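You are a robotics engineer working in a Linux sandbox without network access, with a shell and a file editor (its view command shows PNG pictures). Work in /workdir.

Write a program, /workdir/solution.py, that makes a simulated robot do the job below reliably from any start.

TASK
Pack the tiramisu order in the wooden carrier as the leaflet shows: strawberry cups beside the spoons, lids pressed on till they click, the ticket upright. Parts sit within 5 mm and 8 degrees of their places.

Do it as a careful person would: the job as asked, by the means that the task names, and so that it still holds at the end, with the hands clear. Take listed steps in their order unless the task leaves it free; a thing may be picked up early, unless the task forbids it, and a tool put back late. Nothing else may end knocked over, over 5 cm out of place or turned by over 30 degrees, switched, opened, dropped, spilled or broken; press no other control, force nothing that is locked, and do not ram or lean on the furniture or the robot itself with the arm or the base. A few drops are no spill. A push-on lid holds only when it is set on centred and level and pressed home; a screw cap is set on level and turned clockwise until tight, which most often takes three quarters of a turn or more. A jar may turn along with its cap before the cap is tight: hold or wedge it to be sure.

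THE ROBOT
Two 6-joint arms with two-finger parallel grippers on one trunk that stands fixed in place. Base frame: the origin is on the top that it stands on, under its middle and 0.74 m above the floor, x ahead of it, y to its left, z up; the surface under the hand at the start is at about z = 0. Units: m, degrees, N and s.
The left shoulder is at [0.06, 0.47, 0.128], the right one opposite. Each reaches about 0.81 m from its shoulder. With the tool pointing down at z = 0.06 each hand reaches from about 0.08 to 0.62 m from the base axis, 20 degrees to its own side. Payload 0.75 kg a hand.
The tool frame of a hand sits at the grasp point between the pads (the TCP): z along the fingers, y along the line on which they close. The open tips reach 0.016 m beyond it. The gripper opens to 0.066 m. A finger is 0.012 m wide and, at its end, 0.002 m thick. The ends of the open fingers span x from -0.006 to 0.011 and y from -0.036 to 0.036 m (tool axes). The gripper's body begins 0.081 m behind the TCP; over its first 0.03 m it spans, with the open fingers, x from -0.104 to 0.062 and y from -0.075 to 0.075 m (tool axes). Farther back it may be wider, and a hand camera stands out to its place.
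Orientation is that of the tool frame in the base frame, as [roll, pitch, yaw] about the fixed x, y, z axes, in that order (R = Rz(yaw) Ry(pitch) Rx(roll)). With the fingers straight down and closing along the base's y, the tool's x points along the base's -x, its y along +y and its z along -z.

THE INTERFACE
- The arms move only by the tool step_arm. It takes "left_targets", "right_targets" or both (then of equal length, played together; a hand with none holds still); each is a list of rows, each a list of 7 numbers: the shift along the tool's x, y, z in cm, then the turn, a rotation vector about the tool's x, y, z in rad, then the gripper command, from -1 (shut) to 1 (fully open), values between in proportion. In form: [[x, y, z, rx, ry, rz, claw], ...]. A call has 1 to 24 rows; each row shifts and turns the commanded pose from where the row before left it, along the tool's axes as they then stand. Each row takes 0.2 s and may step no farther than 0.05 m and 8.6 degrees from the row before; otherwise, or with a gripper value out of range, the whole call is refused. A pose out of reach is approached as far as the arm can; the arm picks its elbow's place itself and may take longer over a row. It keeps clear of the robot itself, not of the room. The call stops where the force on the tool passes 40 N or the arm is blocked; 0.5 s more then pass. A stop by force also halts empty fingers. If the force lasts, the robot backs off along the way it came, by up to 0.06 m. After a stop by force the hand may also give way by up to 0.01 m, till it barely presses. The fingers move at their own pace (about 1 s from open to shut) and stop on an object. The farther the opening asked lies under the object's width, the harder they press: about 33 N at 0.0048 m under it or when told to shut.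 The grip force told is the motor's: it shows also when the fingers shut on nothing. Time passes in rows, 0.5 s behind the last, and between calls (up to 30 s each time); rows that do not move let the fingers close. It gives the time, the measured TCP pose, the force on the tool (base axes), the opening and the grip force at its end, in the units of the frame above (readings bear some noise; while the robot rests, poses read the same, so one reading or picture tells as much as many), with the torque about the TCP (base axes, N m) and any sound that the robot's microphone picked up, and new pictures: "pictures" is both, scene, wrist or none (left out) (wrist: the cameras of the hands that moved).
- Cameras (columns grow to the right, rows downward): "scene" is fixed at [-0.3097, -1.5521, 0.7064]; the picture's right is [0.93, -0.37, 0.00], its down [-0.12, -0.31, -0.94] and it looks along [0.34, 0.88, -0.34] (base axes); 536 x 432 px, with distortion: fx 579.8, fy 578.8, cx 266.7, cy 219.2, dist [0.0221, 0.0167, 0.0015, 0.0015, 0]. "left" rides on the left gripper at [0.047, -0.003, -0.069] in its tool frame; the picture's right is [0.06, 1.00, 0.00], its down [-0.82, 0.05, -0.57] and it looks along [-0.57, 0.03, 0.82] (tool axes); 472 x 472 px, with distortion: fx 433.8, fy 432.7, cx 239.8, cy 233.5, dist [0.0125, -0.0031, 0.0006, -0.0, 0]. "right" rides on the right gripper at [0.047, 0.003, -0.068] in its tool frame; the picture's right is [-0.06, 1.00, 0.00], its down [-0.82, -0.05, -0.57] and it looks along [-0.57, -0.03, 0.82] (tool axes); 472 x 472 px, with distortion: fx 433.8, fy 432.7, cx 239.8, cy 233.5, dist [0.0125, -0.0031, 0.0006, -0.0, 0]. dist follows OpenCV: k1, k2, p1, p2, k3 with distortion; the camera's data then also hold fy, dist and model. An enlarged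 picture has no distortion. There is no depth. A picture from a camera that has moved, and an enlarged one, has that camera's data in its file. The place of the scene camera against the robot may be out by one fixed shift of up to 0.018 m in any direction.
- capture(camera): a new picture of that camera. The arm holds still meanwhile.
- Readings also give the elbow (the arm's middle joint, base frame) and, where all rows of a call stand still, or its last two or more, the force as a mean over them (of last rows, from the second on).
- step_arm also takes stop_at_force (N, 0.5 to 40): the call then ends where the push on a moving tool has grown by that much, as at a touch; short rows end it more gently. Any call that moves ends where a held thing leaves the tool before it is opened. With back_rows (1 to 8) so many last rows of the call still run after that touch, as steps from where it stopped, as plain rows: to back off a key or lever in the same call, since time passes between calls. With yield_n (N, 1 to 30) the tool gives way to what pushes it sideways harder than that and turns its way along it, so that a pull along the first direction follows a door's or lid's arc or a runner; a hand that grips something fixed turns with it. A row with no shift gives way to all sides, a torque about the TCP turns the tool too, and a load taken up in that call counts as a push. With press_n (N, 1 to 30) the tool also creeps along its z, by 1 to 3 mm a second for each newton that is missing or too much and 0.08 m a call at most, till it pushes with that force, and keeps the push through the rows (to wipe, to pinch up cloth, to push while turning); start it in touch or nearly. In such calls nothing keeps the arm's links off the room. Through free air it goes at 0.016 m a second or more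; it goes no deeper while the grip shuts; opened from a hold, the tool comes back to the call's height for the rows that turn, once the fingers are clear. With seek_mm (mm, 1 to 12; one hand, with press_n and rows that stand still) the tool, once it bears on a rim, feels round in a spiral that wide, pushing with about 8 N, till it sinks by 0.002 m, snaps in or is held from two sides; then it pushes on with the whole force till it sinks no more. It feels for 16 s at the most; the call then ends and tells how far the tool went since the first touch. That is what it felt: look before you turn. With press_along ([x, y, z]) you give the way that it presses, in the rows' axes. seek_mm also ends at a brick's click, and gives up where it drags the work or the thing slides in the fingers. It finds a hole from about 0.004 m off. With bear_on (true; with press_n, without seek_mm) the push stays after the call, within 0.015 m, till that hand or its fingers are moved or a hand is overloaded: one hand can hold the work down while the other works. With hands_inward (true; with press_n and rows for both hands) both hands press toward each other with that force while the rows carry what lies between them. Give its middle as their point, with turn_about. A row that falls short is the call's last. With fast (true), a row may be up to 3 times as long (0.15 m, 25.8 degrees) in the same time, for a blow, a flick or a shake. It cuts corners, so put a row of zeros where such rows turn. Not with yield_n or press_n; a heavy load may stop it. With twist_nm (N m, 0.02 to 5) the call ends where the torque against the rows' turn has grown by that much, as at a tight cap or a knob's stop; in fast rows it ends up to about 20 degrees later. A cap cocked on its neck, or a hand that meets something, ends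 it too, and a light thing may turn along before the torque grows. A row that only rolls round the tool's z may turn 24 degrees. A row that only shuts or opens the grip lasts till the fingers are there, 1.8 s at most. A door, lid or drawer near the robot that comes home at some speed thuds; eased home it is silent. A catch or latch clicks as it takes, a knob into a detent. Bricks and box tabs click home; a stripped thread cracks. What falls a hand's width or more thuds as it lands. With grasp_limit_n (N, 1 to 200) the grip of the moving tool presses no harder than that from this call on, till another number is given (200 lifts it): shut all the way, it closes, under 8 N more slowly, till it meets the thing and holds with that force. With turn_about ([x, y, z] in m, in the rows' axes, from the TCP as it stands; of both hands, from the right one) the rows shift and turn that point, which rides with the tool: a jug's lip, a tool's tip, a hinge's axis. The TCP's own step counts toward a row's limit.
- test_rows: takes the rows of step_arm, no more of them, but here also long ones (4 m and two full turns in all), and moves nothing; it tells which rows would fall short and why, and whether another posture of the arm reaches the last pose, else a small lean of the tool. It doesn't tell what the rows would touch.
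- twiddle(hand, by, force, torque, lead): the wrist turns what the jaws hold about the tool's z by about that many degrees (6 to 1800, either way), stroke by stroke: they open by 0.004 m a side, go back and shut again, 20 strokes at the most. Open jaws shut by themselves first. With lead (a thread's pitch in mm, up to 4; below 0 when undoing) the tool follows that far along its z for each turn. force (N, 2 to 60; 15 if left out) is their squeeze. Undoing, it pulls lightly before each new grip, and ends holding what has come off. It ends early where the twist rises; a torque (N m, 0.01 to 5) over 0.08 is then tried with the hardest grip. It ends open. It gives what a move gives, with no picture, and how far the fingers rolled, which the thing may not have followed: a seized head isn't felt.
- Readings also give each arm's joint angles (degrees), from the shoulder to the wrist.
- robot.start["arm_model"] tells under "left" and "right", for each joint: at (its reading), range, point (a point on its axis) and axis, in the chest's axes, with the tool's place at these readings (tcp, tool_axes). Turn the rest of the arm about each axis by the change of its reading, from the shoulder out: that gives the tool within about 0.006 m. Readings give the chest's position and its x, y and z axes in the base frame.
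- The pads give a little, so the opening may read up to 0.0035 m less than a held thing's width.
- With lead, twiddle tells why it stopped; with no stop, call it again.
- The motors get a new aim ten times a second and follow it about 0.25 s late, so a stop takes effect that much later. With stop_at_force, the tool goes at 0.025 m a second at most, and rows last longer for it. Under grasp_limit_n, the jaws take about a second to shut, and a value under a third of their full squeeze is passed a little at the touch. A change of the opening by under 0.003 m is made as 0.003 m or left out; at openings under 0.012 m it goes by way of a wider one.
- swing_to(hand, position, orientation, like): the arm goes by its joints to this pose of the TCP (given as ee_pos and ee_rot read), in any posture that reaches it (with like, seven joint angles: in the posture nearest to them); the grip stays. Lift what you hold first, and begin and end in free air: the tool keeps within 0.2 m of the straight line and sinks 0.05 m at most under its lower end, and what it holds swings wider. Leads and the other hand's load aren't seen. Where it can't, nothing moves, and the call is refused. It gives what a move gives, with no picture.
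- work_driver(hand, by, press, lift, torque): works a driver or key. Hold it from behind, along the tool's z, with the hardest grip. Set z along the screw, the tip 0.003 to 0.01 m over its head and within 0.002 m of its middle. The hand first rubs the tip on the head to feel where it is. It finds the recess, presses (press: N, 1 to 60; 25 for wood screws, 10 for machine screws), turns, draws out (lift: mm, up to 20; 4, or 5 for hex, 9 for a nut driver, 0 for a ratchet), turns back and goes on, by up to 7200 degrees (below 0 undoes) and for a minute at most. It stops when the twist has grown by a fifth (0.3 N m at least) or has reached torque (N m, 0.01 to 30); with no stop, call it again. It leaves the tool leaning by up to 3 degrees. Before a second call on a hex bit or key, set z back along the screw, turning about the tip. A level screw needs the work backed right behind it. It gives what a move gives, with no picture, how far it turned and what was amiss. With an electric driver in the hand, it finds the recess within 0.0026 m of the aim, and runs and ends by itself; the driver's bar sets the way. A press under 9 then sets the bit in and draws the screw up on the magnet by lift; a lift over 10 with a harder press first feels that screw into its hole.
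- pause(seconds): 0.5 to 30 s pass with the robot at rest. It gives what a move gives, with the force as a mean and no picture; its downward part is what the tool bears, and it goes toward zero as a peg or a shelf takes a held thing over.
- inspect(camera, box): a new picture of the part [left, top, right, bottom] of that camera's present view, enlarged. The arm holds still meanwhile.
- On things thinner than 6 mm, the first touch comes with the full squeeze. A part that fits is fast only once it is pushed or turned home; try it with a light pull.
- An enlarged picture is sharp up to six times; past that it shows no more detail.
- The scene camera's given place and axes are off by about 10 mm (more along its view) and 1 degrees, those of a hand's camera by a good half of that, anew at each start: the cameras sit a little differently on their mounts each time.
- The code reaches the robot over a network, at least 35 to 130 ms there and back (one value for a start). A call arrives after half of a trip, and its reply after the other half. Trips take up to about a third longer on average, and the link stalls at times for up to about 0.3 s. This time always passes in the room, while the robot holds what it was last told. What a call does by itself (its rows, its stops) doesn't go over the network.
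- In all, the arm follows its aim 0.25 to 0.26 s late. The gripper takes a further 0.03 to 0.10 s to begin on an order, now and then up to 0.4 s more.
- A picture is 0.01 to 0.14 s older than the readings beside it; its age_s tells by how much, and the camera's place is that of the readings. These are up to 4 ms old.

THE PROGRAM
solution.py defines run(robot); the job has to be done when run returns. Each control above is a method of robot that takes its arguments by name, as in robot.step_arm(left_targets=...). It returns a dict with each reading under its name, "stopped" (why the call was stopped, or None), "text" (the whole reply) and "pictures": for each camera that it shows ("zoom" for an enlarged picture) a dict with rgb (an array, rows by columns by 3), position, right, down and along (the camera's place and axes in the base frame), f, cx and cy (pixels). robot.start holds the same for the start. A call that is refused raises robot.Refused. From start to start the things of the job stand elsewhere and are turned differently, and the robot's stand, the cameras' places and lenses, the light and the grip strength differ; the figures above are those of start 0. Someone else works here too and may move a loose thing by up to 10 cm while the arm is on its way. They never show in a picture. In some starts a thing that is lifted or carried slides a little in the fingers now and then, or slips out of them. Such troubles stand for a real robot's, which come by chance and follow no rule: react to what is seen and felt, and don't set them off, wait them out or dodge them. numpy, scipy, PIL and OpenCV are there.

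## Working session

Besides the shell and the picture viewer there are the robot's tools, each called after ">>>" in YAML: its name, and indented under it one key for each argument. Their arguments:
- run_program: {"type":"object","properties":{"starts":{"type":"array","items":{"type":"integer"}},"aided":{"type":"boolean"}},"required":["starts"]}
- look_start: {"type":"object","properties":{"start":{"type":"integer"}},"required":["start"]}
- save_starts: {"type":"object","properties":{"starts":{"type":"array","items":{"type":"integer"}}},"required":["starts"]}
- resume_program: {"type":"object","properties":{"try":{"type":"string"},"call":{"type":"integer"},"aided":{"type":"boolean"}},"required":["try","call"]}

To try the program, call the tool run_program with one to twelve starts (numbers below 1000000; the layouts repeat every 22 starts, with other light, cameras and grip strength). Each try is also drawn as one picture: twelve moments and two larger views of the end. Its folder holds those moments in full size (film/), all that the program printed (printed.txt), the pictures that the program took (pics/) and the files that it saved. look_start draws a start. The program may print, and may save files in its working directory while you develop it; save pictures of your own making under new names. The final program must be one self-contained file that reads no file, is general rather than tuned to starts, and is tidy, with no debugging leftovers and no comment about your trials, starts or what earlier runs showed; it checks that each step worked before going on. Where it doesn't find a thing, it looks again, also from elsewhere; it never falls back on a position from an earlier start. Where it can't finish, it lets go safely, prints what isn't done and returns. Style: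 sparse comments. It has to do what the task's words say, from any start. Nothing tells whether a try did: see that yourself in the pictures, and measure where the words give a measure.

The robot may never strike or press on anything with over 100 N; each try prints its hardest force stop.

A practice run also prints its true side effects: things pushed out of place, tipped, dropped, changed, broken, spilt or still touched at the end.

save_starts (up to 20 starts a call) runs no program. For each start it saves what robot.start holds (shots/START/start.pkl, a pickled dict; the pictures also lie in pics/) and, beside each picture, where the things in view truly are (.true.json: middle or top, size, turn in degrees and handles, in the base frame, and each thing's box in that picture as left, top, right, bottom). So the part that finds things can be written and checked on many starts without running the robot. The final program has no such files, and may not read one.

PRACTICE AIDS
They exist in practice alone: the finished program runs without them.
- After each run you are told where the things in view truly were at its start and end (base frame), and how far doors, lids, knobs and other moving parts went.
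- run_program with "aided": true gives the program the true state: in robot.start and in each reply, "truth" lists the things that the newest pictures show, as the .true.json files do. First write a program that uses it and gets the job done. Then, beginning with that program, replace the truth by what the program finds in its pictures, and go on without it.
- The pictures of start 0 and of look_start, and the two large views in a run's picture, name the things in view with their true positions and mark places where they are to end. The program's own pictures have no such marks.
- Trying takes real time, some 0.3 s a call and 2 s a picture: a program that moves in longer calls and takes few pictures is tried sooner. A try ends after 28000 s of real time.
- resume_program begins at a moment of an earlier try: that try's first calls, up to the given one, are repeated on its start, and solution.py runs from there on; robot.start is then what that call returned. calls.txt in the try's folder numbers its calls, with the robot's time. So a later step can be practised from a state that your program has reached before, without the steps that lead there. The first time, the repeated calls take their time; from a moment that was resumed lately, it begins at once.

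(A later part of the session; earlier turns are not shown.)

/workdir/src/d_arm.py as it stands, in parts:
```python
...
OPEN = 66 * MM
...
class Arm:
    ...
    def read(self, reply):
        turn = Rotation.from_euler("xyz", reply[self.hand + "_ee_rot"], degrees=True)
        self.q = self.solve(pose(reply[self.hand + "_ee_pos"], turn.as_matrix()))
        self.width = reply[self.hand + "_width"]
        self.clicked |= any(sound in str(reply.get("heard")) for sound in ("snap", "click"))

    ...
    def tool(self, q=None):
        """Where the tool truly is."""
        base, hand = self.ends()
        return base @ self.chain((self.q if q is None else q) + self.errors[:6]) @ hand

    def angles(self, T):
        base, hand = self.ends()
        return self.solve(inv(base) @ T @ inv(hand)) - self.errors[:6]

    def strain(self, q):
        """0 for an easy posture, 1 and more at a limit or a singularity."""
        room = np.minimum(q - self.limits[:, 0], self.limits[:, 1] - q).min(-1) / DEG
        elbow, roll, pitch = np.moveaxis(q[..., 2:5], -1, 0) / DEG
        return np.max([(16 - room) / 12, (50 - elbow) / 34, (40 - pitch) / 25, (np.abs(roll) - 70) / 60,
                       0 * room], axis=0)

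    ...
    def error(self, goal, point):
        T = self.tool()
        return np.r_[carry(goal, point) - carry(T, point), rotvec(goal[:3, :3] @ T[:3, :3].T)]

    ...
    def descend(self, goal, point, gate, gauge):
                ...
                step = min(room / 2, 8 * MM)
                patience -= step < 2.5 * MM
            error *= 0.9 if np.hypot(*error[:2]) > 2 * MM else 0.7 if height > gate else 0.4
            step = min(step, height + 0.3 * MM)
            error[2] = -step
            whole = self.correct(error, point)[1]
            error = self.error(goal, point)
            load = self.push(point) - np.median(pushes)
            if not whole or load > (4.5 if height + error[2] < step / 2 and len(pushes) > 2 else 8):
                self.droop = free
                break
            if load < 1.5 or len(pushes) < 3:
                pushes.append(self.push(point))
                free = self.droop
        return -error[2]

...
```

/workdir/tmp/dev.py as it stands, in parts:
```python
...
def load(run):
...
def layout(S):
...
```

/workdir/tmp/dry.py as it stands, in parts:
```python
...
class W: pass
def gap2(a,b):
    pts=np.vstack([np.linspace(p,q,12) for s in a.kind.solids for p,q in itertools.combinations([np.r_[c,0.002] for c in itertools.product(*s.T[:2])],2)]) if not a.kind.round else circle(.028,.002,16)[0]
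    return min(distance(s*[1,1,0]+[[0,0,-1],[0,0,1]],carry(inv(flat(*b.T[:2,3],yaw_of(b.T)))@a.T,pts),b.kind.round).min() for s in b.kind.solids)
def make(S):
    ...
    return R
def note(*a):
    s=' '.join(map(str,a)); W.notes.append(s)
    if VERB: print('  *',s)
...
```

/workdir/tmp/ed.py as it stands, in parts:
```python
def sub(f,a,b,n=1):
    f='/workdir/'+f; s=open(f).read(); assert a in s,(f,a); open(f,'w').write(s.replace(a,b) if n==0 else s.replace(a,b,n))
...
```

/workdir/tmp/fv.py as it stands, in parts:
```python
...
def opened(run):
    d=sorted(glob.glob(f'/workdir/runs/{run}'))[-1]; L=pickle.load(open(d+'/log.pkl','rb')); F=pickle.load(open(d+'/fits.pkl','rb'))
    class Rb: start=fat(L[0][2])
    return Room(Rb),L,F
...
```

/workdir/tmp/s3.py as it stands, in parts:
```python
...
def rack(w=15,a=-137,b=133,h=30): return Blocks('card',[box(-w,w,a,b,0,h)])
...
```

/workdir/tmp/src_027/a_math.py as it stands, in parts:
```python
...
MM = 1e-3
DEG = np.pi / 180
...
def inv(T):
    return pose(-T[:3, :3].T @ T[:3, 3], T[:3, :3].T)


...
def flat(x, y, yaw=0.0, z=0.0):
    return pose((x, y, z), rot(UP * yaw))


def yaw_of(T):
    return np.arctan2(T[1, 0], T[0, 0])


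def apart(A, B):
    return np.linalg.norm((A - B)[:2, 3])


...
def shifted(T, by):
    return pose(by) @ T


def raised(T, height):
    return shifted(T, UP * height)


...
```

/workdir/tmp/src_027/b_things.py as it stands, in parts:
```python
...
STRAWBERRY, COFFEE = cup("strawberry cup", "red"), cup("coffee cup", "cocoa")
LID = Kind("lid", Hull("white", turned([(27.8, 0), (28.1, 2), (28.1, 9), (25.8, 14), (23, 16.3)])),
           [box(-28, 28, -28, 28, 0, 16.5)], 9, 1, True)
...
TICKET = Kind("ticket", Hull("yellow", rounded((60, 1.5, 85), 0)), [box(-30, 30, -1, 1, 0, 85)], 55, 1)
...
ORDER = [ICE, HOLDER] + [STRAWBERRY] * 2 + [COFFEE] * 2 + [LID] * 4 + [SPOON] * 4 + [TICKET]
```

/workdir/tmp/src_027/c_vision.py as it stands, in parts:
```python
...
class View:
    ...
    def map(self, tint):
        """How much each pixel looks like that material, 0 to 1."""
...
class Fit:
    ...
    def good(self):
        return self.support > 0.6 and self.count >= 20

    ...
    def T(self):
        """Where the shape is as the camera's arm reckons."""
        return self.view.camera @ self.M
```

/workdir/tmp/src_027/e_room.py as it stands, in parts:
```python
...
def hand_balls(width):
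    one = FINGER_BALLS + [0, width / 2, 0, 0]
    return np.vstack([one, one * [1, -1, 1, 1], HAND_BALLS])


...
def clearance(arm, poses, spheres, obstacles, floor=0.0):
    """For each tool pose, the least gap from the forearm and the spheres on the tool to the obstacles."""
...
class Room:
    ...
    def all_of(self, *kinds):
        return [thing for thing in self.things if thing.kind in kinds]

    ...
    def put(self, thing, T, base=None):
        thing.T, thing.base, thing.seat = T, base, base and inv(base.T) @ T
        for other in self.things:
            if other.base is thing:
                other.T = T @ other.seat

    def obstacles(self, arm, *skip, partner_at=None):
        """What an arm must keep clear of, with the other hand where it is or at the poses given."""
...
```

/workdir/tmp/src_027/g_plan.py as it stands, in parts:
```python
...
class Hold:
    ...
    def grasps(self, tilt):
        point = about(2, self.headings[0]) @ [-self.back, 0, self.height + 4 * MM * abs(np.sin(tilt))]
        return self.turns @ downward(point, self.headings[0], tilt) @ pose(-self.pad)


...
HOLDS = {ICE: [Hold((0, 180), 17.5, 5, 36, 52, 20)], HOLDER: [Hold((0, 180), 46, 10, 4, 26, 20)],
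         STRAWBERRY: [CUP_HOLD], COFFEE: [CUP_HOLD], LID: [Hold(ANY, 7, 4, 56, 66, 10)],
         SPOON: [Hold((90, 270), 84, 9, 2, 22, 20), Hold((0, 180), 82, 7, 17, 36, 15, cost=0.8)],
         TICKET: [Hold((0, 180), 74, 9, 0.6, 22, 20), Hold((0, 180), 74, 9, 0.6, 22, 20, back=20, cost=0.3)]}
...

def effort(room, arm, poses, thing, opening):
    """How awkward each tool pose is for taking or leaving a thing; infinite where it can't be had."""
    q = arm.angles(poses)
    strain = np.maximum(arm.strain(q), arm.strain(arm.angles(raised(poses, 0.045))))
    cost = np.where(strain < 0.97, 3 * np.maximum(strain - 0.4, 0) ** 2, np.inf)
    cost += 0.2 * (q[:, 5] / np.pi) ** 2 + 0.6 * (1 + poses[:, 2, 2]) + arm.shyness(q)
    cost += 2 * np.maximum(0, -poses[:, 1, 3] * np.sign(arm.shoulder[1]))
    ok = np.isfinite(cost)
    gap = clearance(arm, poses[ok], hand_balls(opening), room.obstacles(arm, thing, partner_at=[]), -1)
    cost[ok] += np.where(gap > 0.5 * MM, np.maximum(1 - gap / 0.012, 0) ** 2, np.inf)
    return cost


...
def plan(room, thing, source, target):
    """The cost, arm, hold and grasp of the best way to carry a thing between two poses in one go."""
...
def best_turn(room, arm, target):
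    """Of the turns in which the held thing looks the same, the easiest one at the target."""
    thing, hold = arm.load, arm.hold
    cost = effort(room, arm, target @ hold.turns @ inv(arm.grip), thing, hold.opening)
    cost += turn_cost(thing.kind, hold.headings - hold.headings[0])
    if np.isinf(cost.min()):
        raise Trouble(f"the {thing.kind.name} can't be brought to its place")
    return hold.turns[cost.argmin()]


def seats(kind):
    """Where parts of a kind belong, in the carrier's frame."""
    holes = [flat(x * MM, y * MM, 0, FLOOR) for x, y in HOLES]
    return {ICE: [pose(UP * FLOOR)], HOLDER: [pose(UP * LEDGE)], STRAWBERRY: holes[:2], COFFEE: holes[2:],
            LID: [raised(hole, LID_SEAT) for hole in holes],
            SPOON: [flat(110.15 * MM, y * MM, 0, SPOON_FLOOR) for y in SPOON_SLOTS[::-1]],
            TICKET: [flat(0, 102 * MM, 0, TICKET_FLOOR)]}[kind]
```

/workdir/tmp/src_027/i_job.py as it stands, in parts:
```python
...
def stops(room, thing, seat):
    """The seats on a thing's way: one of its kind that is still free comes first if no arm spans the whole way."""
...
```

```bash
cd /workdir && cat > tmp/why.py <<'E'
exec(open('/workdir/tmp/fv.py').read().split("if __name__")[0])
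for run,n in (('028_start29',313),('028_start41',392)):
    R,L,F=opened(run); S=pickle.load(open(f'runs/{run}/states.pkl','rb')); f=F[n]; st=pickle.loads(S[max(k for k in S if k<f['i'])])
    for a,d in zip(R.arms,st['arms']): vars(a).update(d)
    for t,d in zip(R.things,st['things']): vars(t).update(d); t.base=None if d['base'] is None else R.things[d['base']]
    a=R.right; a.q=f['q']; grip=a.mount@f['M']; T=a.tool()@grip
    lid=min(R.all_of(LID),key=lambda t:apart(t.T,T)); done=sum(t.base is not None for t in R.all_of(LID)); seat=seats(LID)[done]
    cup=min(R.all_of(STRAWBERRY,COFFEE),key=lambda c:apart(c.seat,seat)); seat=flat(*cup.seat[:2,3],0,seat[2,3]); target=R.carrier.T@seat
    c,arm,hold,grasp=plan(R,lid,lid.T,target); print(run,done,target[:3,3],c,-np.arcsin(grasp[2,0])/DEG)
    for name,poses in (('plan',target@hold.turns@grasp),('real',target@hold.turns@inv(grip))):
        s=np.maximum(a.strain(a.angles(poses)),a.strain(a.angles(raised(poses,.045)))); g=clearance(a,poses,hand_balls(OPEN),R.obstacles(a,lid,partner_at=[]),-1)
        print(name,[(round(x,2),round(y*1e3,1)) for x,y in zip(s,g) if x<1.15])
E
python3 tmp/why.py | sed 's/np.float64//g'
```

```text
028_start29 2 [0.36 0.14 0.06] 1.4425895166939497 48.00000000000002
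plan [((0.41), (2.3)), ((0.22), (-2.9)), ((0.64), (-13.3)), ((0.57), (-10.6)), ((0.11), (-7.8)), ((0.53), (0.1))]
real [((0.41), (0.5)), ((0.23), (-3.6)), ((0.65), (-16.1)), ((0.59), (-10.5)), ((0.11), (-10.2)), ((0.52), (-1.9))]
028_start41 3 [0.31 0.16 0.06] 1.4215079335201526 -39.99999999999999
plan [((0.25), (-10.4)), ((0.46), (-9.3)), ((1.02), (-2.8)), ((0.82), (6.6)), ((0.39), (1.1))]
real [((0.37), (-10.5)), ((0.59), (-9.0)), ((0.99), (7.1)), ((0.51), (0.2))]
```

```bash
cd /workdir && python3 - <<'E'
import sys; sys.path.insert(0,'tmp')
from ed import *
sub('src/g_plan.py','''def effort(room, arm, poses, thing, opening):
    """How awkward each tool pose is for taking or leaving a thing; infinite where it can't be had."""''','''def effort(room, arm, poses, thing, opening, leeway=0):
    """How awkward each tool pose is for taking or leaving a thing; infinite where it can't be had."""''')
sub('src/g_plan.py',"np.where(strain < 0.97, 3","np.where(strain < 0.97 + 0.12 * leeway, 3")
sub('src/g_plan.py',"np.where(gap > 0.5 * MM, ","np.where(gap > (0.5 - 2 * leeway) * MM, ")
sub('src/g_plan.py',"inv(arm.grip), thing, hold.opening)","inv(arm.grip), thing, hold.opening, leeway=1)")
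sub('src/c_vision.py',"return self.support > 0.6 and self.count >= 20","return self.support > 0.4 and self.support + self.edged > 1.2 and self.count >= 20")
sub('src/d_arm.py','''            if not whole or load > (4.5 if height + error[2] < step / 2 and len(pushes) > 2 else 8):
''','''            stalled = height + error[2] < step / 2 and len(pushes) > 2
            delicate = self.load and -error[2] < gate + 3 * MM
            if not whole or load > (4.5 if stalled else 8) * (1 if delicate else 1.7):
''')
E
sed -n 70,140p tmp/dry.py
```

```text
    M=min([M for t,M in f.view.true.items() if t.kind.shape is f.shape],key=lambda M:np.linalg.norm((M-f.M)[:3,3]))
    k=[t.kind for t in W.T if t.kind.shape is f.shape][0]
    yaws=np.arange(0,360,1 if k.round else 360 if k is CARRIER else 180)*DEG; Ms=M@pose(np.zeros((len(yaws),3)),about(2,yaws)); M=Ms[np.argmin(np.abs(Ms-f.M).sum((1,2)))]
    bias=W.rng.normal(size=3)*.25
    for i in range(3):
        p,uv,n,kind=f.outline()
        if len(p)<8: return f
        f.solve(p,f.view.project(carry(M,p))+n*bias[2]+bias[:2],n,np.where(kind==CREASE,.3,1),3 if i==0 else .7)
    f.count=int((kind!=CREASE).sum()); f.support=f.edged=f.count/max(f.count,8); return f
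Fit.settle=settle
def locate(R,t,views,anywhere=False):
    if t.base is None:
        T=W.T[t]; R.put(t,flat(*T[:2,3]+W.rng.normal(size=2)*.7*MM,yaw_of(T)))
    return True
def survey(R): pass
_pick=pick
def pick(R,a,t,h,g):
    W.thing,W.hold=t,h; W.picks.append('%s%+d%s'%(a.hand[0],round(-np.arcsin(g[2,0])/DEG),'e'*HOLDS[t.kind].index(h)))
    if VERB: print(W.step,W.picks[-1])
    try: _pick(R,a,t,h,g)
    finally: W.hold=None
_pack=pack
def pack(R,k,s):
    W.step=k.name[:3]+str(sum(t.base is R.carrier for t in R.all_of(k))); W.thing=None; _pack(R,k,s)
_rec=recover
def recover(R,seat,tr): note('TROUBLE',W.step,tr); _rec(R,seat,tr)
_watch=watch
def watch(R,a,*x,**k):
    r=_watch(R,a,*x,**k)
    if not r and sys._getframe(1).f_code.co_name=='onlook': note('no onlook',W.step)
    return r
_sight=sight
def sight(R,v,t,T,cov,doubt=None):
    f=_sight(R,v,t,T,cov,doubt)
    if VERB and '-f' in sys.argv:
        M=v.true[t]; e=inv(M)@f.M; c=v.camera
        print('      ',sys._getframe(1).f_code.co_name,v.arm.hand[0],t.kind.name[:6],f.count,e[:3,3]*1e3,np.sqrt(np.diag(f.cov))[:3]*1e3,'eye',(inv(M)[:3,3]*1e3).round())
    return f
_Room=Room
def one(S):
    global Room
    t0=time.time(); Room=_Room; R=make(S); Room=lambda robot:R; out=[]
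    G['print']=lambda *a: (note(*a) if str(a[0]).startswith(('Stopped','Not conf','The ')) else __builtins__.print(*a))
    try: run(None)
    except Exception: note(traceback.format_exc())
    del G['print']
    return '%d (%.0fs, %d rows, C %.0f,%.0f,%.0f) %s | %s %s'%(S,time.time()-t0,W.rows,*R.carrier.T[:2,3]*1e3,yaw_of(R.carrier.T)/DEG,' '.join(W.picks),' '.join('%s%.1f'%e for e in W.errs if e[1]>.75),''.join('\n    '+n for n in W.notes))
if __name__=='__main__':
    L=[s for a in sys.argv[1:] if a[0]!='-' for s in (range(int(a.split('-')[0]),int(a.split('-')[1])+1) if '-' in a else [int(a)])]
    if len(L)==1: print(one(L[0]))
    else:
        import multiprocessing as mp
        with mp.Pool(2) as p:
            for r in p.imap(one,L): print(r,flush=True)
```

```bash
cd /workdir && cat > tmp/pl.py <<'E'
# planning only, over jittered layouts, with one thing shifted by up to 10 cm
exec(open('/workdir/tmp/dry.py').read().split("def note(")[0])
def one(S):
    R=make(S); rng=W.rng; out=[]
    if '-m' in sys.argv:
      for t in [R.things[i] for i in rng.choice(range(3,13),3,replace=False)]:
        T0=t.T
        for i in range(200):
            a=rng.uniform(0,6.28); t.T=shifted(T0,np.r_[np.cos(a),np.sin(a),0]*rng.uniform(.04,.1))
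            if all(min(gap2(t,o),gap2(o,t))>.012 for o in R.things[:13] if o is not t) and all(np.linalg.norm(t.T[:2,3]-a.shoulder[:2])>(.142 if t.kind.round else .17) for a in R.arms) and np.hypot(*t.T[:2,3])>.11: break
        else: t.T=T0
    for kind in dict.fromkeys(ORDER):
        for i,seat in enumerate(seats(kind)):
            things=[t for t in R.all_of(kind) if t.base is not R.carrier]
            ps=[plan(R,t,t.T,R.carrier.T@seat) for t in things]; k=int(np.argmin([p[0] for p in ps])); t=things[k]
            if not ps[k][1]:
                st=stops(R,t,seat); out.append('%s%d:%s(%.0f,%.0f)'%(kind.name[:3],i,'via' if len(st)>1 else 'NONE',*t.T[:2,3]*1e3))
            elif ps[k][0]>2.2: out.append('%s%d:%.1f'%(kind.name[:3],i,ps[k][0]))
            R.put(t,R.carrier.T@seat,R.carrier)
    return '%d C %.0f,%.0f,%.0f %s'%(S,*R.carrier.T[:2,3]*1e3,yaw_of(R.carrier.T)/DEG,' '.join(out)) if out else None
import multiprocessing as mp
a,b=map(int,sys.argv[1].split('-'))
with mp.Pool(2) as p:
    for r in p.imap(one,range(a,b)):
        if r: print(r,flush=True)
E
export OMP_NUM_THREADS=1; time timeout 550 python3 tmp/pl.py 22-154 -m
```

```text
39 C 391,-21,-92 spo0:via(500,244)
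60 C 279,148,-84 lid2:via(283,-287)
61 C 393,-15,-98 spo0:via(501,245) spo1:2.3
72 C 298,-15,-177 tic0:NONE(451,215)
83 C 380,-30,-96 spo0:via(501,245) spo1:2.4
101 C 398,85,-100 lid2:via(134,-304)
105 C 388,-14,177 tic0:NONE(500,166)
106 C 292,-20,-165 tic0:NONE(500,165)
120 C 303,7,-159 tic0:NONE(501,164)
123 C 374,66,-161 tic0:NONE(501,265)
127 C 394,-31,-100 spo0:via(499,245) spo1:via(499,285) tic0:NONE(499,165)
129 C 348,121,-131 lid3:NONE(455,-444)
149 C 393,-3,-95 spo0:via(500,246)
151 C 341,113,-126 lid3:2.8
real	2m31.724s
user	4m59.500s
sys	0m0.176s
```

```bash
cd /workdir && cat > tmp/tk.py <<'E'
exec(open('/workdir/tmp/dry.py').read().split("def note(")[0])
for S in range(22):
    R=layout(S); print(S,'%.0f,%.0f,%.0f'%(*R.carrier.T[:2,3]*1e3,yaw_of(R.carrier.T)/DEG),'rack %.0f,%.0f'%tuple(R.rack.T[:2,3]*1e3),end='; ')
print()
for S in (72,105,106,120,123,127):
    R=make(S)
    for kind in dict.fromkeys(ORDER[:-1]):
        for t,seat in zip(R.all_of(kind),seats(kind)): R.put(t,R.carrier.T@seat,R.carrier)
    t=R.all_of(TICKET)[0]; target=R.carrier.T@seats(TICKET)[0]
    TILTS=np.arange(-80,81,8)*DEG
    c,a,h,g=plan(R,t,t.T,target)
    print(S,target[:2,3]*1e3,c,a and (a.hand,h.back,-np.arcsin(g[2,0])/DEG))
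    for arm in R.arms:
        for name,T in (('src',t.T),('tgt',target)):
            h=HOLDS[TICKET][1]; print('   ',arm.hand,name,' '.join('%d:%.1f'%(round(tl/DEG),e) for tl in TILTS for e in [effort(R,arm,T@h.grasps(tl),t,h.opening).min()] if e<9))
E
OMP_NUM_THREADS=1 python3 tmp/tk.py
```

```text
0 324,59,-90 rack 500,351; 1 369,76,-175 rack 500,351; 2 340,80,-90 rack 500,351; 3 290,-22,-88 rack 400,250; 4 273,66,150 rack 500,351; 5 303,81,101 rack 500,351; 6 309,1,45 rack 450,300; 7 309,100,-92 rack 500,351; 8 311,75,-84 rack 450,351; 9 331,80,178 rack 500,351; 10 312,-1,-91 rack 500,250; 11 306,89,-88 rack 500,351; 12 302,80,-98 rack 500,351; 13 386,79,-74 rack 500,351; 14 363,77,-94 rack 500,351; 15 382,45,79 rack 500,351; 16 298,129,-81 rack 450,351; 17 405,-14,-94 rack 500,250; 18 306,-18,-88 rack 500,250; 19 333,106,-117 rack 500,351; 20 254,-16,-93 rack 450,300; 21 306,95,-97 rack 500,351; 
72 [ 302.51 -116.78] inf None
    left src -64:1.1 -56:0.3 -48:0.2 -40:0.2 -32:0.1 -24:0.1 -16:0.0 -8:0.0 0:0.0 8:0.0 16:0.1 24:0.1 32:0.1 40:0.2 48:0.3 56:0.4 64:0.4 72:0.5 80:0.8
    left tgt 
    right src 
    right tgt -56:1.0 -48:0.2 -40:0.2 -32:0.1 -24:0.1 -16:0.0 -8:0.0 0:0.0 8:0.0 16:0.1 24:0.1 32:0.1 40:0.2 48:0.3 56:0.4 64:0.7
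105 [ 383.56 -115.78] 3.5800411978015836 ('left', 0.02, np.float64(63.999999999999986))
    left src -64:1.1 -56:0.3 -48:0.2 -40:0.2 -32:0.2 -24:0.1 -16:0.1 -8:0.0 0:0.0 8:0.0 16:0.1 24:0.1 32:0.1 40:0.2 48:0.3 56:0.3 64:0.4 72:0.5 80:0.8
    left tgt 64:1.7
    right src 
    right tgt -40:0.8 -32:0.1 -24:0.1 -16:0.0 -8:0.0 0:0.0 8:0.0 16:0.0 24:0.1 32:0.1 40:0.2 48:0.3 56:0.4 64:0.7
106 [ 317.58 -118.71] inf None
    left src -64:1.1 -56:0.3 -48:0.2 -40:0.2 -32:0.2 -24:0.1 -16:0.1 -8:0.0 0:0.0 8:0.0 16:0.1 24:0.1 32:0.1 40:0.2 48:0.3 56:0.3 64:0.4 72:0.5 80:0.8
    left tgt 
    right src 
    right tgt -40:0.4 -32:0.1 -24:0.1 -16:0.0 -8:0.0 0:0.0 8:0.0 16:0.0 24:0.1 32:0.1 40:0.2 48:0.3 56:0.4 64:0.7
120 [338.93 -88.61] inf None
    left src -64:1.1 -56:0.3 -48:0.2 -40:0.2 -32:0.2 -24:0.1 -16:0.1 -8:0.0 0:0.0 8:0.0 16:0.1 24:0.1 32:0.1 40:0.2 48:0.3 56:0.3 64:0.4 72:0.5 80:0.8
    left tgt 
    right src 
    right tgt -40:1.0 -32:0.2 -24:0.1 -16:0.0 -8:0.0 0:0.0 8:0.0 16:0.0 24:0.1 32:0.1 40:0.2 48:0.3 56:0.4 64:0.7
123 [408.25 -29.77] 3.5033252184782953 ('left', 0.02, np.float64(63.999999999999986))
    left src -64:1.1 -56:0.3 -48:0.2 -40:0.2 -32:0.1 -24:0.1 -16:0.0 -8:0.0 0:0.0 8:0.0 16:0.1 24:0.1 32:0.1 40:0.2 48:0.3 56:0.4 64:0.4 72:0.5 80:0.8
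    left tgt 64:1.6
    right src 
    right tgt -40:1.0 -32:0.2 -24:0.2 -16:0.1 -8:0.6 0:0.2 8:0.0 16:0.0 24:0.1 32:0.1 40:0.2 48:0.2 56:0.4 64:0.7
127 [494.53 -49.1 ] 1.973952093363425 ('left', 0.0, np.float64(-55.99999999999997))
    left src -64:1.1 -56:0.3 -48:0.2 -40:0.2 -32:0.2 -24:0.1 -16:0.1 -8:0.0 0:0.0 8:0.0 16:0.1 24:0.1 32:0.1 40:0.2 48:0.3 56:0.3 64:0.4 72:0.5 80:0.8
    left tgt 
    right src 
    right tgt -40:1.0 -32:0.2 -24:0.4 16:0.1 24:0.1 32:0.1 40:0.2 48:0.2 56:0.4 64:0.7
```

```bash
cd /workdir; ls; wc -l src/*; cat build.py; ls runs | tail -5
```

```text
build.py
pics
runs
shots
solution.py
src
start0
tmp
  140 src/a_math.py
  187 src/b_shapes.py
   49 src/b_things.py
  229 src/c_vision.py
  231 src/d_arm.py
  229 src/e_room.py
  257 src/f_survey.py
   81 src/g_plan.py
  248 src/h_hand.py
  185 src/i_job.py
 1836 total
import sys,glob
parts=sorted(glob.glob('/workdir/src/*.py'))+sys.argv[1:]
open('/workdir/solution.py','w').write('\n'.join(open(p).read().rstrip('\n')+'\n' for p in parts).replace('\n\n\n\n','\n\n\n'))
028_start30
028_start35
028_start38
028_start41
028_start44
```

```bash
cd /workdir; cat src/a_math.py src/b_shapes.py src/b_things.py
```

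```text
"""Packs the tiramisu order: ice pack, pot holder, cups, lids, spoons, ticket.

Known shapes are fitted to the hand cameras' pictures; the same fits calibrate the arms.
"""
import copy
import itertools

import cv2
import numpy as np
from scipy.spatial.transform import Rotation

MM = 1e-3
DEG = np.pi / 180
UP = np.array([0.0, 0.0, 1.0])
HANDS = ("left", "right")


class Trouble(Exception):
    """A step can't be done."""


class Blocked(Trouble):
    """An arm has no way to a pose."""


class Lost(Trouble):
    """A thing isn't seen anywhere."""


class Slipped(Trouble):
    """A held thing has left the fingers."""


# ---------------------------------------------------------------- geometry

def skew(v):
    return np.array([[0, -v[2], v[1]], [v[2], 0, -v[0]], [-v[1], v[0], 0]])


def rot(v):
    angle = np.linalg.norm(v)
    if angle < 1e-12:
        return np.eye(3)
    k = skew(np.asarray(v) / angle)
    return np.eye(3) + np.sin(angle) * k + (1 - np.cos(angle)) * k @ k


def about(axis, angle):
    """Rotations about a coordinate axis, one for each angle."""
    R = np.zeros(np.shape(angle) + (3, 3))
    i, j = (axis + 1) % 3, (axis + 2) % 3
    R[..., axis, axis] = 1
    R[..., i, i] = R[..., j, j] = np.cos(angle)
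    R[..., j, i], R[..., i, j] = np.sin(angle), -np.sin(angle)
    return R


def rotvec(R):
    axis = np.array([R[2, 1] - R[1, 2], R[0, 2] - R[2, 0], R[1, 0] - R[0, 1]]) / 2
    sine, cosine = np.linalg.norm(axis), (np.trace(R) - 1) / 2
    if cosine < -0.9:
        return Rotation.from_matrix(R).as_rotvec()
    return axis * (np.arctan2(sine, cosine) / sine if sine > 1e-12 else 1)


def pose(p=(0, 0, 0), R=None):
    T = np.zeros(np.shape(p)[:-1] + (4, 4)) + np.eye(4)
    T[..., :3, 3] = p
    if R is not None:
        T[..., :3, :3] = R
    return T


def inv(T):
    return pose(-T[:3, :3].T @ T[:3, 3], T[:3, :3].T)


def seen_from(T, cov):
    """The covariance of a twist, in the frame that lies at T in the twist's own."""
    A = adjoint(inv(T))
    return A @ cov @ A.T


def flat(x, y, yaw=0.0, z=0.0):
    return pose((x, y, z), rot(UP * yaw))


def yaw_of(T):
    return np.arctan2(T[1, 0], T[0, 0])


def apart(A, B):
    return np.linalg.norm((A - B)[:2, 3])


def twist(x):
    return pose(x[:3], rot(x[3:]))


def untwist(T):
    return np.r_[T[:3, 3], rotvec(T[:3, :3])]


def adjoint(T):
    A = np.zeros((6, 6))
    A[:3, :3] = A[3:, 3:] = T[:3, :3]
    A[:3, 3:] = skew(T[:3, 3]) @ T[:3, :3]
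    return A


def carry(T, points):
    return np.asarray(points) @ T[:3, :3].T + T[:3, 3]


def blend(A, B, shares):
    """Poses on the straight way from A to B."""
    turn = rotvec(A[:3, :3].T @ B[:3, :3])
    return np.array([pose(A[:3, 3] + (B[:3, 3] - A[:3, 3]) * s, A[:3, :3] @ rot(turn * s)) for s in shares])


def downward(p, heading, tilt=0.0):
    """The tool at p with its camera looking along the heading; tilt swings the fingers that way."""
    return pose(p, about(2, heading) @ about(1, np.pi - tilt))


def shifted(T, by):
    return pose(by) @ T


def raised(T, height):
    return shifted(T, UP * height)


def unit(v):
    return v / np.maximum(np.linalg.norm(v, axis=-1, keepdims=True), 1e-12)


def spread(*sigmas):
    """Covariance of a twist from three shifts in mm and three turns in degrees."""
    return np.diag((np.array(sigmas, float) * np.repeat([MM, DEG], 3)) ** 2)

# ---------------------------------------------------------------- shapes

RIM, SLOT, CREASE = 0, 1, 2
FINE = 3
TIP = 16.0 * MM


def box(x0, x1, y0, y1, z0, z1):
    return np.array([[x0, y0, z0], [x1, y1, z1]]) * MM


def hides(solids, eye, points, margin=0.0, beyond=False):
    """Which sight lines from the eye to the points, or on beyond them, pass through any of the boxes."""
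    ray = np.ascontiguousarray((points - eye).T)
    t = (np.array(solids) + [[-margin], [margin]] - eye)[..., None] / np.where(np.abs(ray) < 1e-9, 1e-9, ray)
    enter, leave = t.min(1).max(1), t.max(1).min(1)
    return ((enter < leave) & (leave > 0) & (beyond | (enter < 1))).any(0)


def circle(radius, z, count, centre=(0, 0)):
    angle = np.arange(count) * 2 * np.pi / count
    radial = np.c_[np.cos(angle), np.sin(angle), np.zeros(count)]
    return np.r_[centre, z] + radius * radial, radial, np.cross(UP, radial)


class Blocks:
    """A thing made of boxes, with slots and round holes in their tops."""

    def __init__(self, tint, solids, slots=(), holes=(), pitch=4 * MM):
        self.tint, self.solids, self.rows = tint, solids, []
        for solid in solids:
            for axis, side in itertools.product(range(3), (0, 1)):
                if axis == 2 or solid[1, 2] - solid[0, 2] > 4 * MM:  # the walls of a sheet blur with its top
                    self.add_face(solid, axis, side, pitch, CREASE, 1)
        for slot in slots:
            self.add_face(slot, 2, 1, pitch / 2, SLOT, -1)
        for x, y, radius, z in holes:
            points, radial, along = circle(radius, z, 56, (x, y))
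            self.add(points, along, -radial, UP, RIM)
        self.points, self.along, self.out, self.face, self.kind = map(np.concatenate, zip(*self.rows))

    def add(self, points, along, out, face, kind):
        vectors = [np.broadcast_to(v, points.shape) for v in (along, out, face)]
        self.rows.append((points, *vectors, np.full(len(points), kind)))

    def add_face(self, solid, axis, side, pitch, kind, sense):
        axes = np.eye(3)
        face = axes[axis] * (2 * side - 1)
        for across, end in itertools.product(set(range(3)) - {axis}, (0, 1)):
            run = 3 - axis - across
            length = solid[1, run] - solid[0, run]
            count = max(1, int(length / pitch))
            points = np.zeros((count, 3))
            points[:, axis], points[:, across] = solid[side, axis], solid[end, across]
            points[:, run] = solid[0, run] + (np.arange(count) + 0.5) / count * length
            out = axes[across] * (2 * end - 1) * sense
            if kind != SLOT:
                points = points[~self.holds(points + (out - face) * 0.3 * MM)
                                & ~self.holds(points + (face - out) * 0.3 * MM)]
            self.add(points, axes[run], out, face, kind)

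    def holds(self, points):
        return np.any([((points > s[0]) & (points < s[1])).all(1) for s in self.solids], axis=0)

    def edges(self, eye):
        sight = unit(eye - self.points)
        brink = (sight * self.out).sum(1) < 0.02
        keep = ((sight * self.face).sum(1) > 0.02) & ~hides(self.solids, eye, self.points, -0.2 * MM)
        outside = self.points + (self.out + self.face) * MM
        backed = hides(self.solids, eye, outside, beyond=True)
        kind = np.where((self.kind == CREASE) & brink & ~backed, RIM, self.kind)
        keep &= np.where(kind == CREASE, self.face[:, 2] > 0.5, brink | (kind == SLOT))
        return self.points[keep], self.along[keep], self.out[keep], kind[keep]


class Hull:
    """A convex thing, known by its outline."""

    def __init__(self, tint, corners):
        self.tint, self.corners, self.middle = tint, corners, corners.mean(0)

    def edges(self, eye):
        ahead = unit(self.middle - eye)
        across = unit(np.cross(ahead, [0.6, 0.7, 0.1]))
        rays = self.corners - eye
        image = rays @ np.c_[across, np.cross(ahead, across)] / np.maximum(rays @ ahead, 1e-3)[:, None]
        ring = cv2.convexHull(image.astype(np.float32), returnPoints=False).ravel()
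        ring = np.r_[ring, ring[0]]
        length = np.r_[0, np.cumsum(np.linalg.norm(np.diff(image[ring], axis=0), axis=1))]
        at = np.interp((np.arange(96) + 0.5) / 96 * length[-1], length, np.arange(len(ring)))
        first, second = self.corners[ring[at.astype(int)]], self.corners[ring[at.astype(int) + 1]]
        points, along = first + (second - first) * (at % 1)[:, None], unit(second - first)
        out = unit(np.cross(along, points - eye))
        out *= np.sign((out * (points - self.middle)).sum(1))[:, None]
        return points, along, out, np.full(len(points), RIM)


class Dessert:
    """What shows of a dessert in its clear cup: its top through the mouth, and two layers of cream."""

    TOP, MOUTH = (24, 54.7), (24.65, 61)
    CREAM = (((21.45, 15.2), (22.3, 27.1)), ((23.1, 39), (23.8, 49)))

    def __init__(self, tint):
        self.tint = tint

    def edges(self, eye):
        rows = []
        for (radius, z), (other_radius, other_z) in np.array([(self.TOP, self.MOUTH), (self.MOUTH, self.TOP)]) * MM:
            points, radial, along = circle(radius, z, 72)
            through = eye + (points - eye) * (other_z - eye[2]) / (z - eye[2])
            keep = np.hypot(*through[:, :2].T) < other_radius
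            rows.append((points[keep], along[keep], radial[keep], np.full(keep.sum(), RIM)))
        for layer in np.array(self.CREAM) * MM:
            low, high = (circle(*ring, 40)[0] for ring in layer)
            _, radial, along = circle(1, 0, 40)
            slope = unit(high - low)
            facing = (unit(eye - low) * np.cross(along, slope)).sum(1)
            keep = facing > max(0.3, 1.5 * np.linalg.norm(eye - low[0]))
            for points, way in (low, -1), (high, 1):
                rows.append((points[keep], along[keep], way * slope[keep], np.full(keep.sum(), SLOT)))
            for i in np.flatnonzero(facing * np.roll(facing, 1) < 0) if keep.any() else ():
                share = facing[i] / (facing[i] - facing[i - 1])
                a, b = (ring[i] + (ring[i - 1] - ring[i]) * share for ring in (low, high))
                rows.append((np.linspace(a, b, 7)[1:-1], [slope[i]] * 5, [radial[i]] * 5, [SLOT] * 5))
        return map(np.concatenate, zip(*rows))


def turned(profile):
    """Points on a body of revolution, from (radius, height) in mm."""
    return np.vstack([circle(radius * MM, z * MM, 48)[0] for radius, z in profile])


def rounded(size, radius):
    """Points on a box with round edges that stands on the origin."""
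    ball = unit(np.array([p for p in itertools.product(range(-3, 4), repeat=3) if max(map(abs, p)) == 3], float))
    inner = np.array(size) / 2 - radius
    corners = [ball[(ball * s >= 0).all(1)] * radius + inner * s for s in itertools.product((-1, 1), repeat=3)]
    return (np.vstack(corners) + UP * size[2] / 2) * MM


class Plate:
    """A flat thing, thin along x, from its half width at some heights in mm."""

    def __init__(self, tint, profile, thickness):
        self.tint = tint
        half, z = np.array(profile).T * MM
        ring = np.c_[np.zeros(2 * len(z)), np.r_[half, -half[::-1]], np.r_[z, z[::-1]]]
        length = np.r_[0, np.cumsum(np.linalg.norm(np.diff(ring, axis=0), axis=1))]
        ring = np.array([np.interp(np.linspace(0, length[-1], 120), length, c) for c in ring.T]).T
        middle, along = (ring[1:] + ring[:-1]) / 2, unit(np.diff(ring, axis=0))
        self.face = np.repeat([[1.0, 0, 0], [-1.0, 0, 0]], len(middle), axis=0)
        self.points = np.tile(middle, (2, 1)) + self.face * thickness * MM / 2
        self.along = np.tile(along, (2, 1))
        self.side = np.cross(self.along, [1, 0, 0])

    def edges(self, eye):
        sight = eye - self.points
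        face, side = (sight * self.face).sum(1) > 0, (sight * self.side).sum(1) > 0
        keep = face != side
        return (self.points[keep], self.along[keep], (self.face + self.side)[keep], np.full(keep.sum(), RIM))


def finger(width, side):
    """Corners of a finger as its camera sees it, in the tool's frame: seven of its blade, four of its slide."""
    corners = np.array([[7.6, 1.5, 0], [7.6, 0, 0], [-2.4, 0, 0], [15.3, 19.7, -40], [-22.2, 5.5, -55], [19, 25, -55],
                        [19, 5.5, -55], [20.3, 5, -55], [20.3, 40, -55], [-22, 5.5, -55], [-22, 40, -55]]) * MM
    return (corners + [0, width / 2, TIP]) * [1, side, 1]


class Fingers:
    tint = "dark"

    def __init__(self, width):
        rows = []
        for side in (-1, 1):
            c = finger(width, side)
            for a, b, count, out in ((0, 3, 30, (1, side, 1)), (0, 1, 1, (1, 0, 1)),
                                     (1, 2, 8, (0, -side, 1)), (2, 4, 30, (-1, -side, 0))):
                share = (np.arange(count)[:, None] + 0.7) / (count + 0.4)
                points = c[a] + (c[b] - c[a]) * share
                rows.append((points, np.tile(unit(c[b] - c[a]), (count, 1)), np.tile(out, (count, 1))))
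        self.points, self.along, self.out = map(np.concatenate, zip(*rows))

    def edges(self, eye):
        return self.points, self.along, self.out, np.full(len(self.points), RIM)

# ---------------------------------------------------------------- the parts
# Each part's frame lies under its middle. The carrier's x points to the spoons, its y to the ticket.

class Kind:
    def __init__(self, name, shape, solids, height, turns, round_=False):
        self.name, self.shape, self.solids, self.round = name, shape, solids, round_
        self.height = height * MM  # where its footprint shows best
        self.turns = turns  # how many yaws its footprint allows


def carrier_shape():
    solids = [box(-100, 100, -95, 95, 0, 5), box(100, 120, -80, 80, 0, 40), box(-40, 40, 95, 109, 0, 40)]
    for s in (-1, 1):
        solids += [np.sort(part * [s, s, 1], axis=0) for part in (
            box(94, 100, -95, 95, 0, 40), box(-100, 100, 89, 95, 0, 40), box(86.2, 94, -89, 89, 5, 31),
            box(-60, 60, 19.5, 22.5, 5, 13), box(77, 80, -14, 14, 5, 13))]
    slots = [box(108, 112.3, y - 9.8, y + 9.8, 0, 40) for y in SPOON_SLOTS]
    return Blocks("wood", solids, slots + [box(-31.5, 31.5, 100.3, 103.7, 0, 40)])


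def spoon_profile():
    end = [(8.5 * np.sin(a), 8.5 - 8.5 * np.cos(a)) for a in np.linspace(0, np.pi / 2, 9)]
    half = end + [(8.5 - 2.75 * np.exp(-((z - 47) / 18) ** 2), z) for z in range(11, 47, 4)]
    return half + [(width, 94 - z) for width, z in half[::-1]]


def cup(name, tint):
    return Kind(name, Dessert(tint), [box(-25.5, 25.5, -25.5, 25.5, 0, 60)], 56, 1, True)


FLOOR, LEDGE, LID_SEAT, SPOON_FLOOR, TICKET_FLOOR = np.array([5, 31, 53, 8, 20]) * MM
SPOON_SLOTS = (-60, -20, 20, 60)
RACK_SLOTS = (-5.5, 34.5, 74.5, 114.5)
RACK_TICKET, RACK_FLOOR = -85.5, 6 * MM
HOLES = tuple(itertools.product((42, -42), (48, -48)))
CARRIER = Kind("carrier", carrier_shape(), carrier_shape().solids, 25, 4)
ICE = Kind("ice pack", Hull("blue", rounded((150, 36, 24), 5)), [box(-75, 75, -18, 18, 0, 24)], 14, 1)
CARD = [box(-92.4, 92.4, -87.4, 87.4, 0, 3), box(-45, 45, -2, 2, 3, 58)]
HOLDER = Kind("pot holder", Blocks("card", CARD, holes=[np.array([x, y, 24.5, 3]) * MM for x, y in HOLES]), CARD, 2, 2)
STRAWBERRY, COFFEE = cup("strawberry cup", "red"), cup("coffee cup", "cocoa")
LID = Kind("lid", Hull("white", turned([(27.8, 0), (28.1, 2), (28.1, 9), (25.8, 14), (23, 16.3)])),
           [box(-28, 28, -28, 28, 0, 16.5)], 9, 1, True)
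SPOON = Kind("spoon", Plate("wood", spoon_profile(), 2), [box(-1, 1, -8.5, 8.5, 0, 94)], 47, 1)
TICKET = Kind("ticket", Hull("yellow", rounded((60, 1.5, 85), 0)), [box(-30, 30, -1, 1, 0, 85)], 55, 1)
RACK = Kind("rack", Blocks("card", [box(-16, 16, -135, 135, 0, 30)]), [box(-16, 16, -135, 135, 0, 30)], 20, 1)
LEAFLET = Kind("leaflet", Hull("white", np.zeros((1, 3))), [box(0, 200, -212, 212, 0, 300)], 0, 1)
FLAT = (SPOON, TICKET)
ORDER = [ICE, HOLDER] + [STRAWBERRY] * 2 + [COFFEE] * 2 + [LID] * 4 + [SPOON] * 4 + [TICKET]
```

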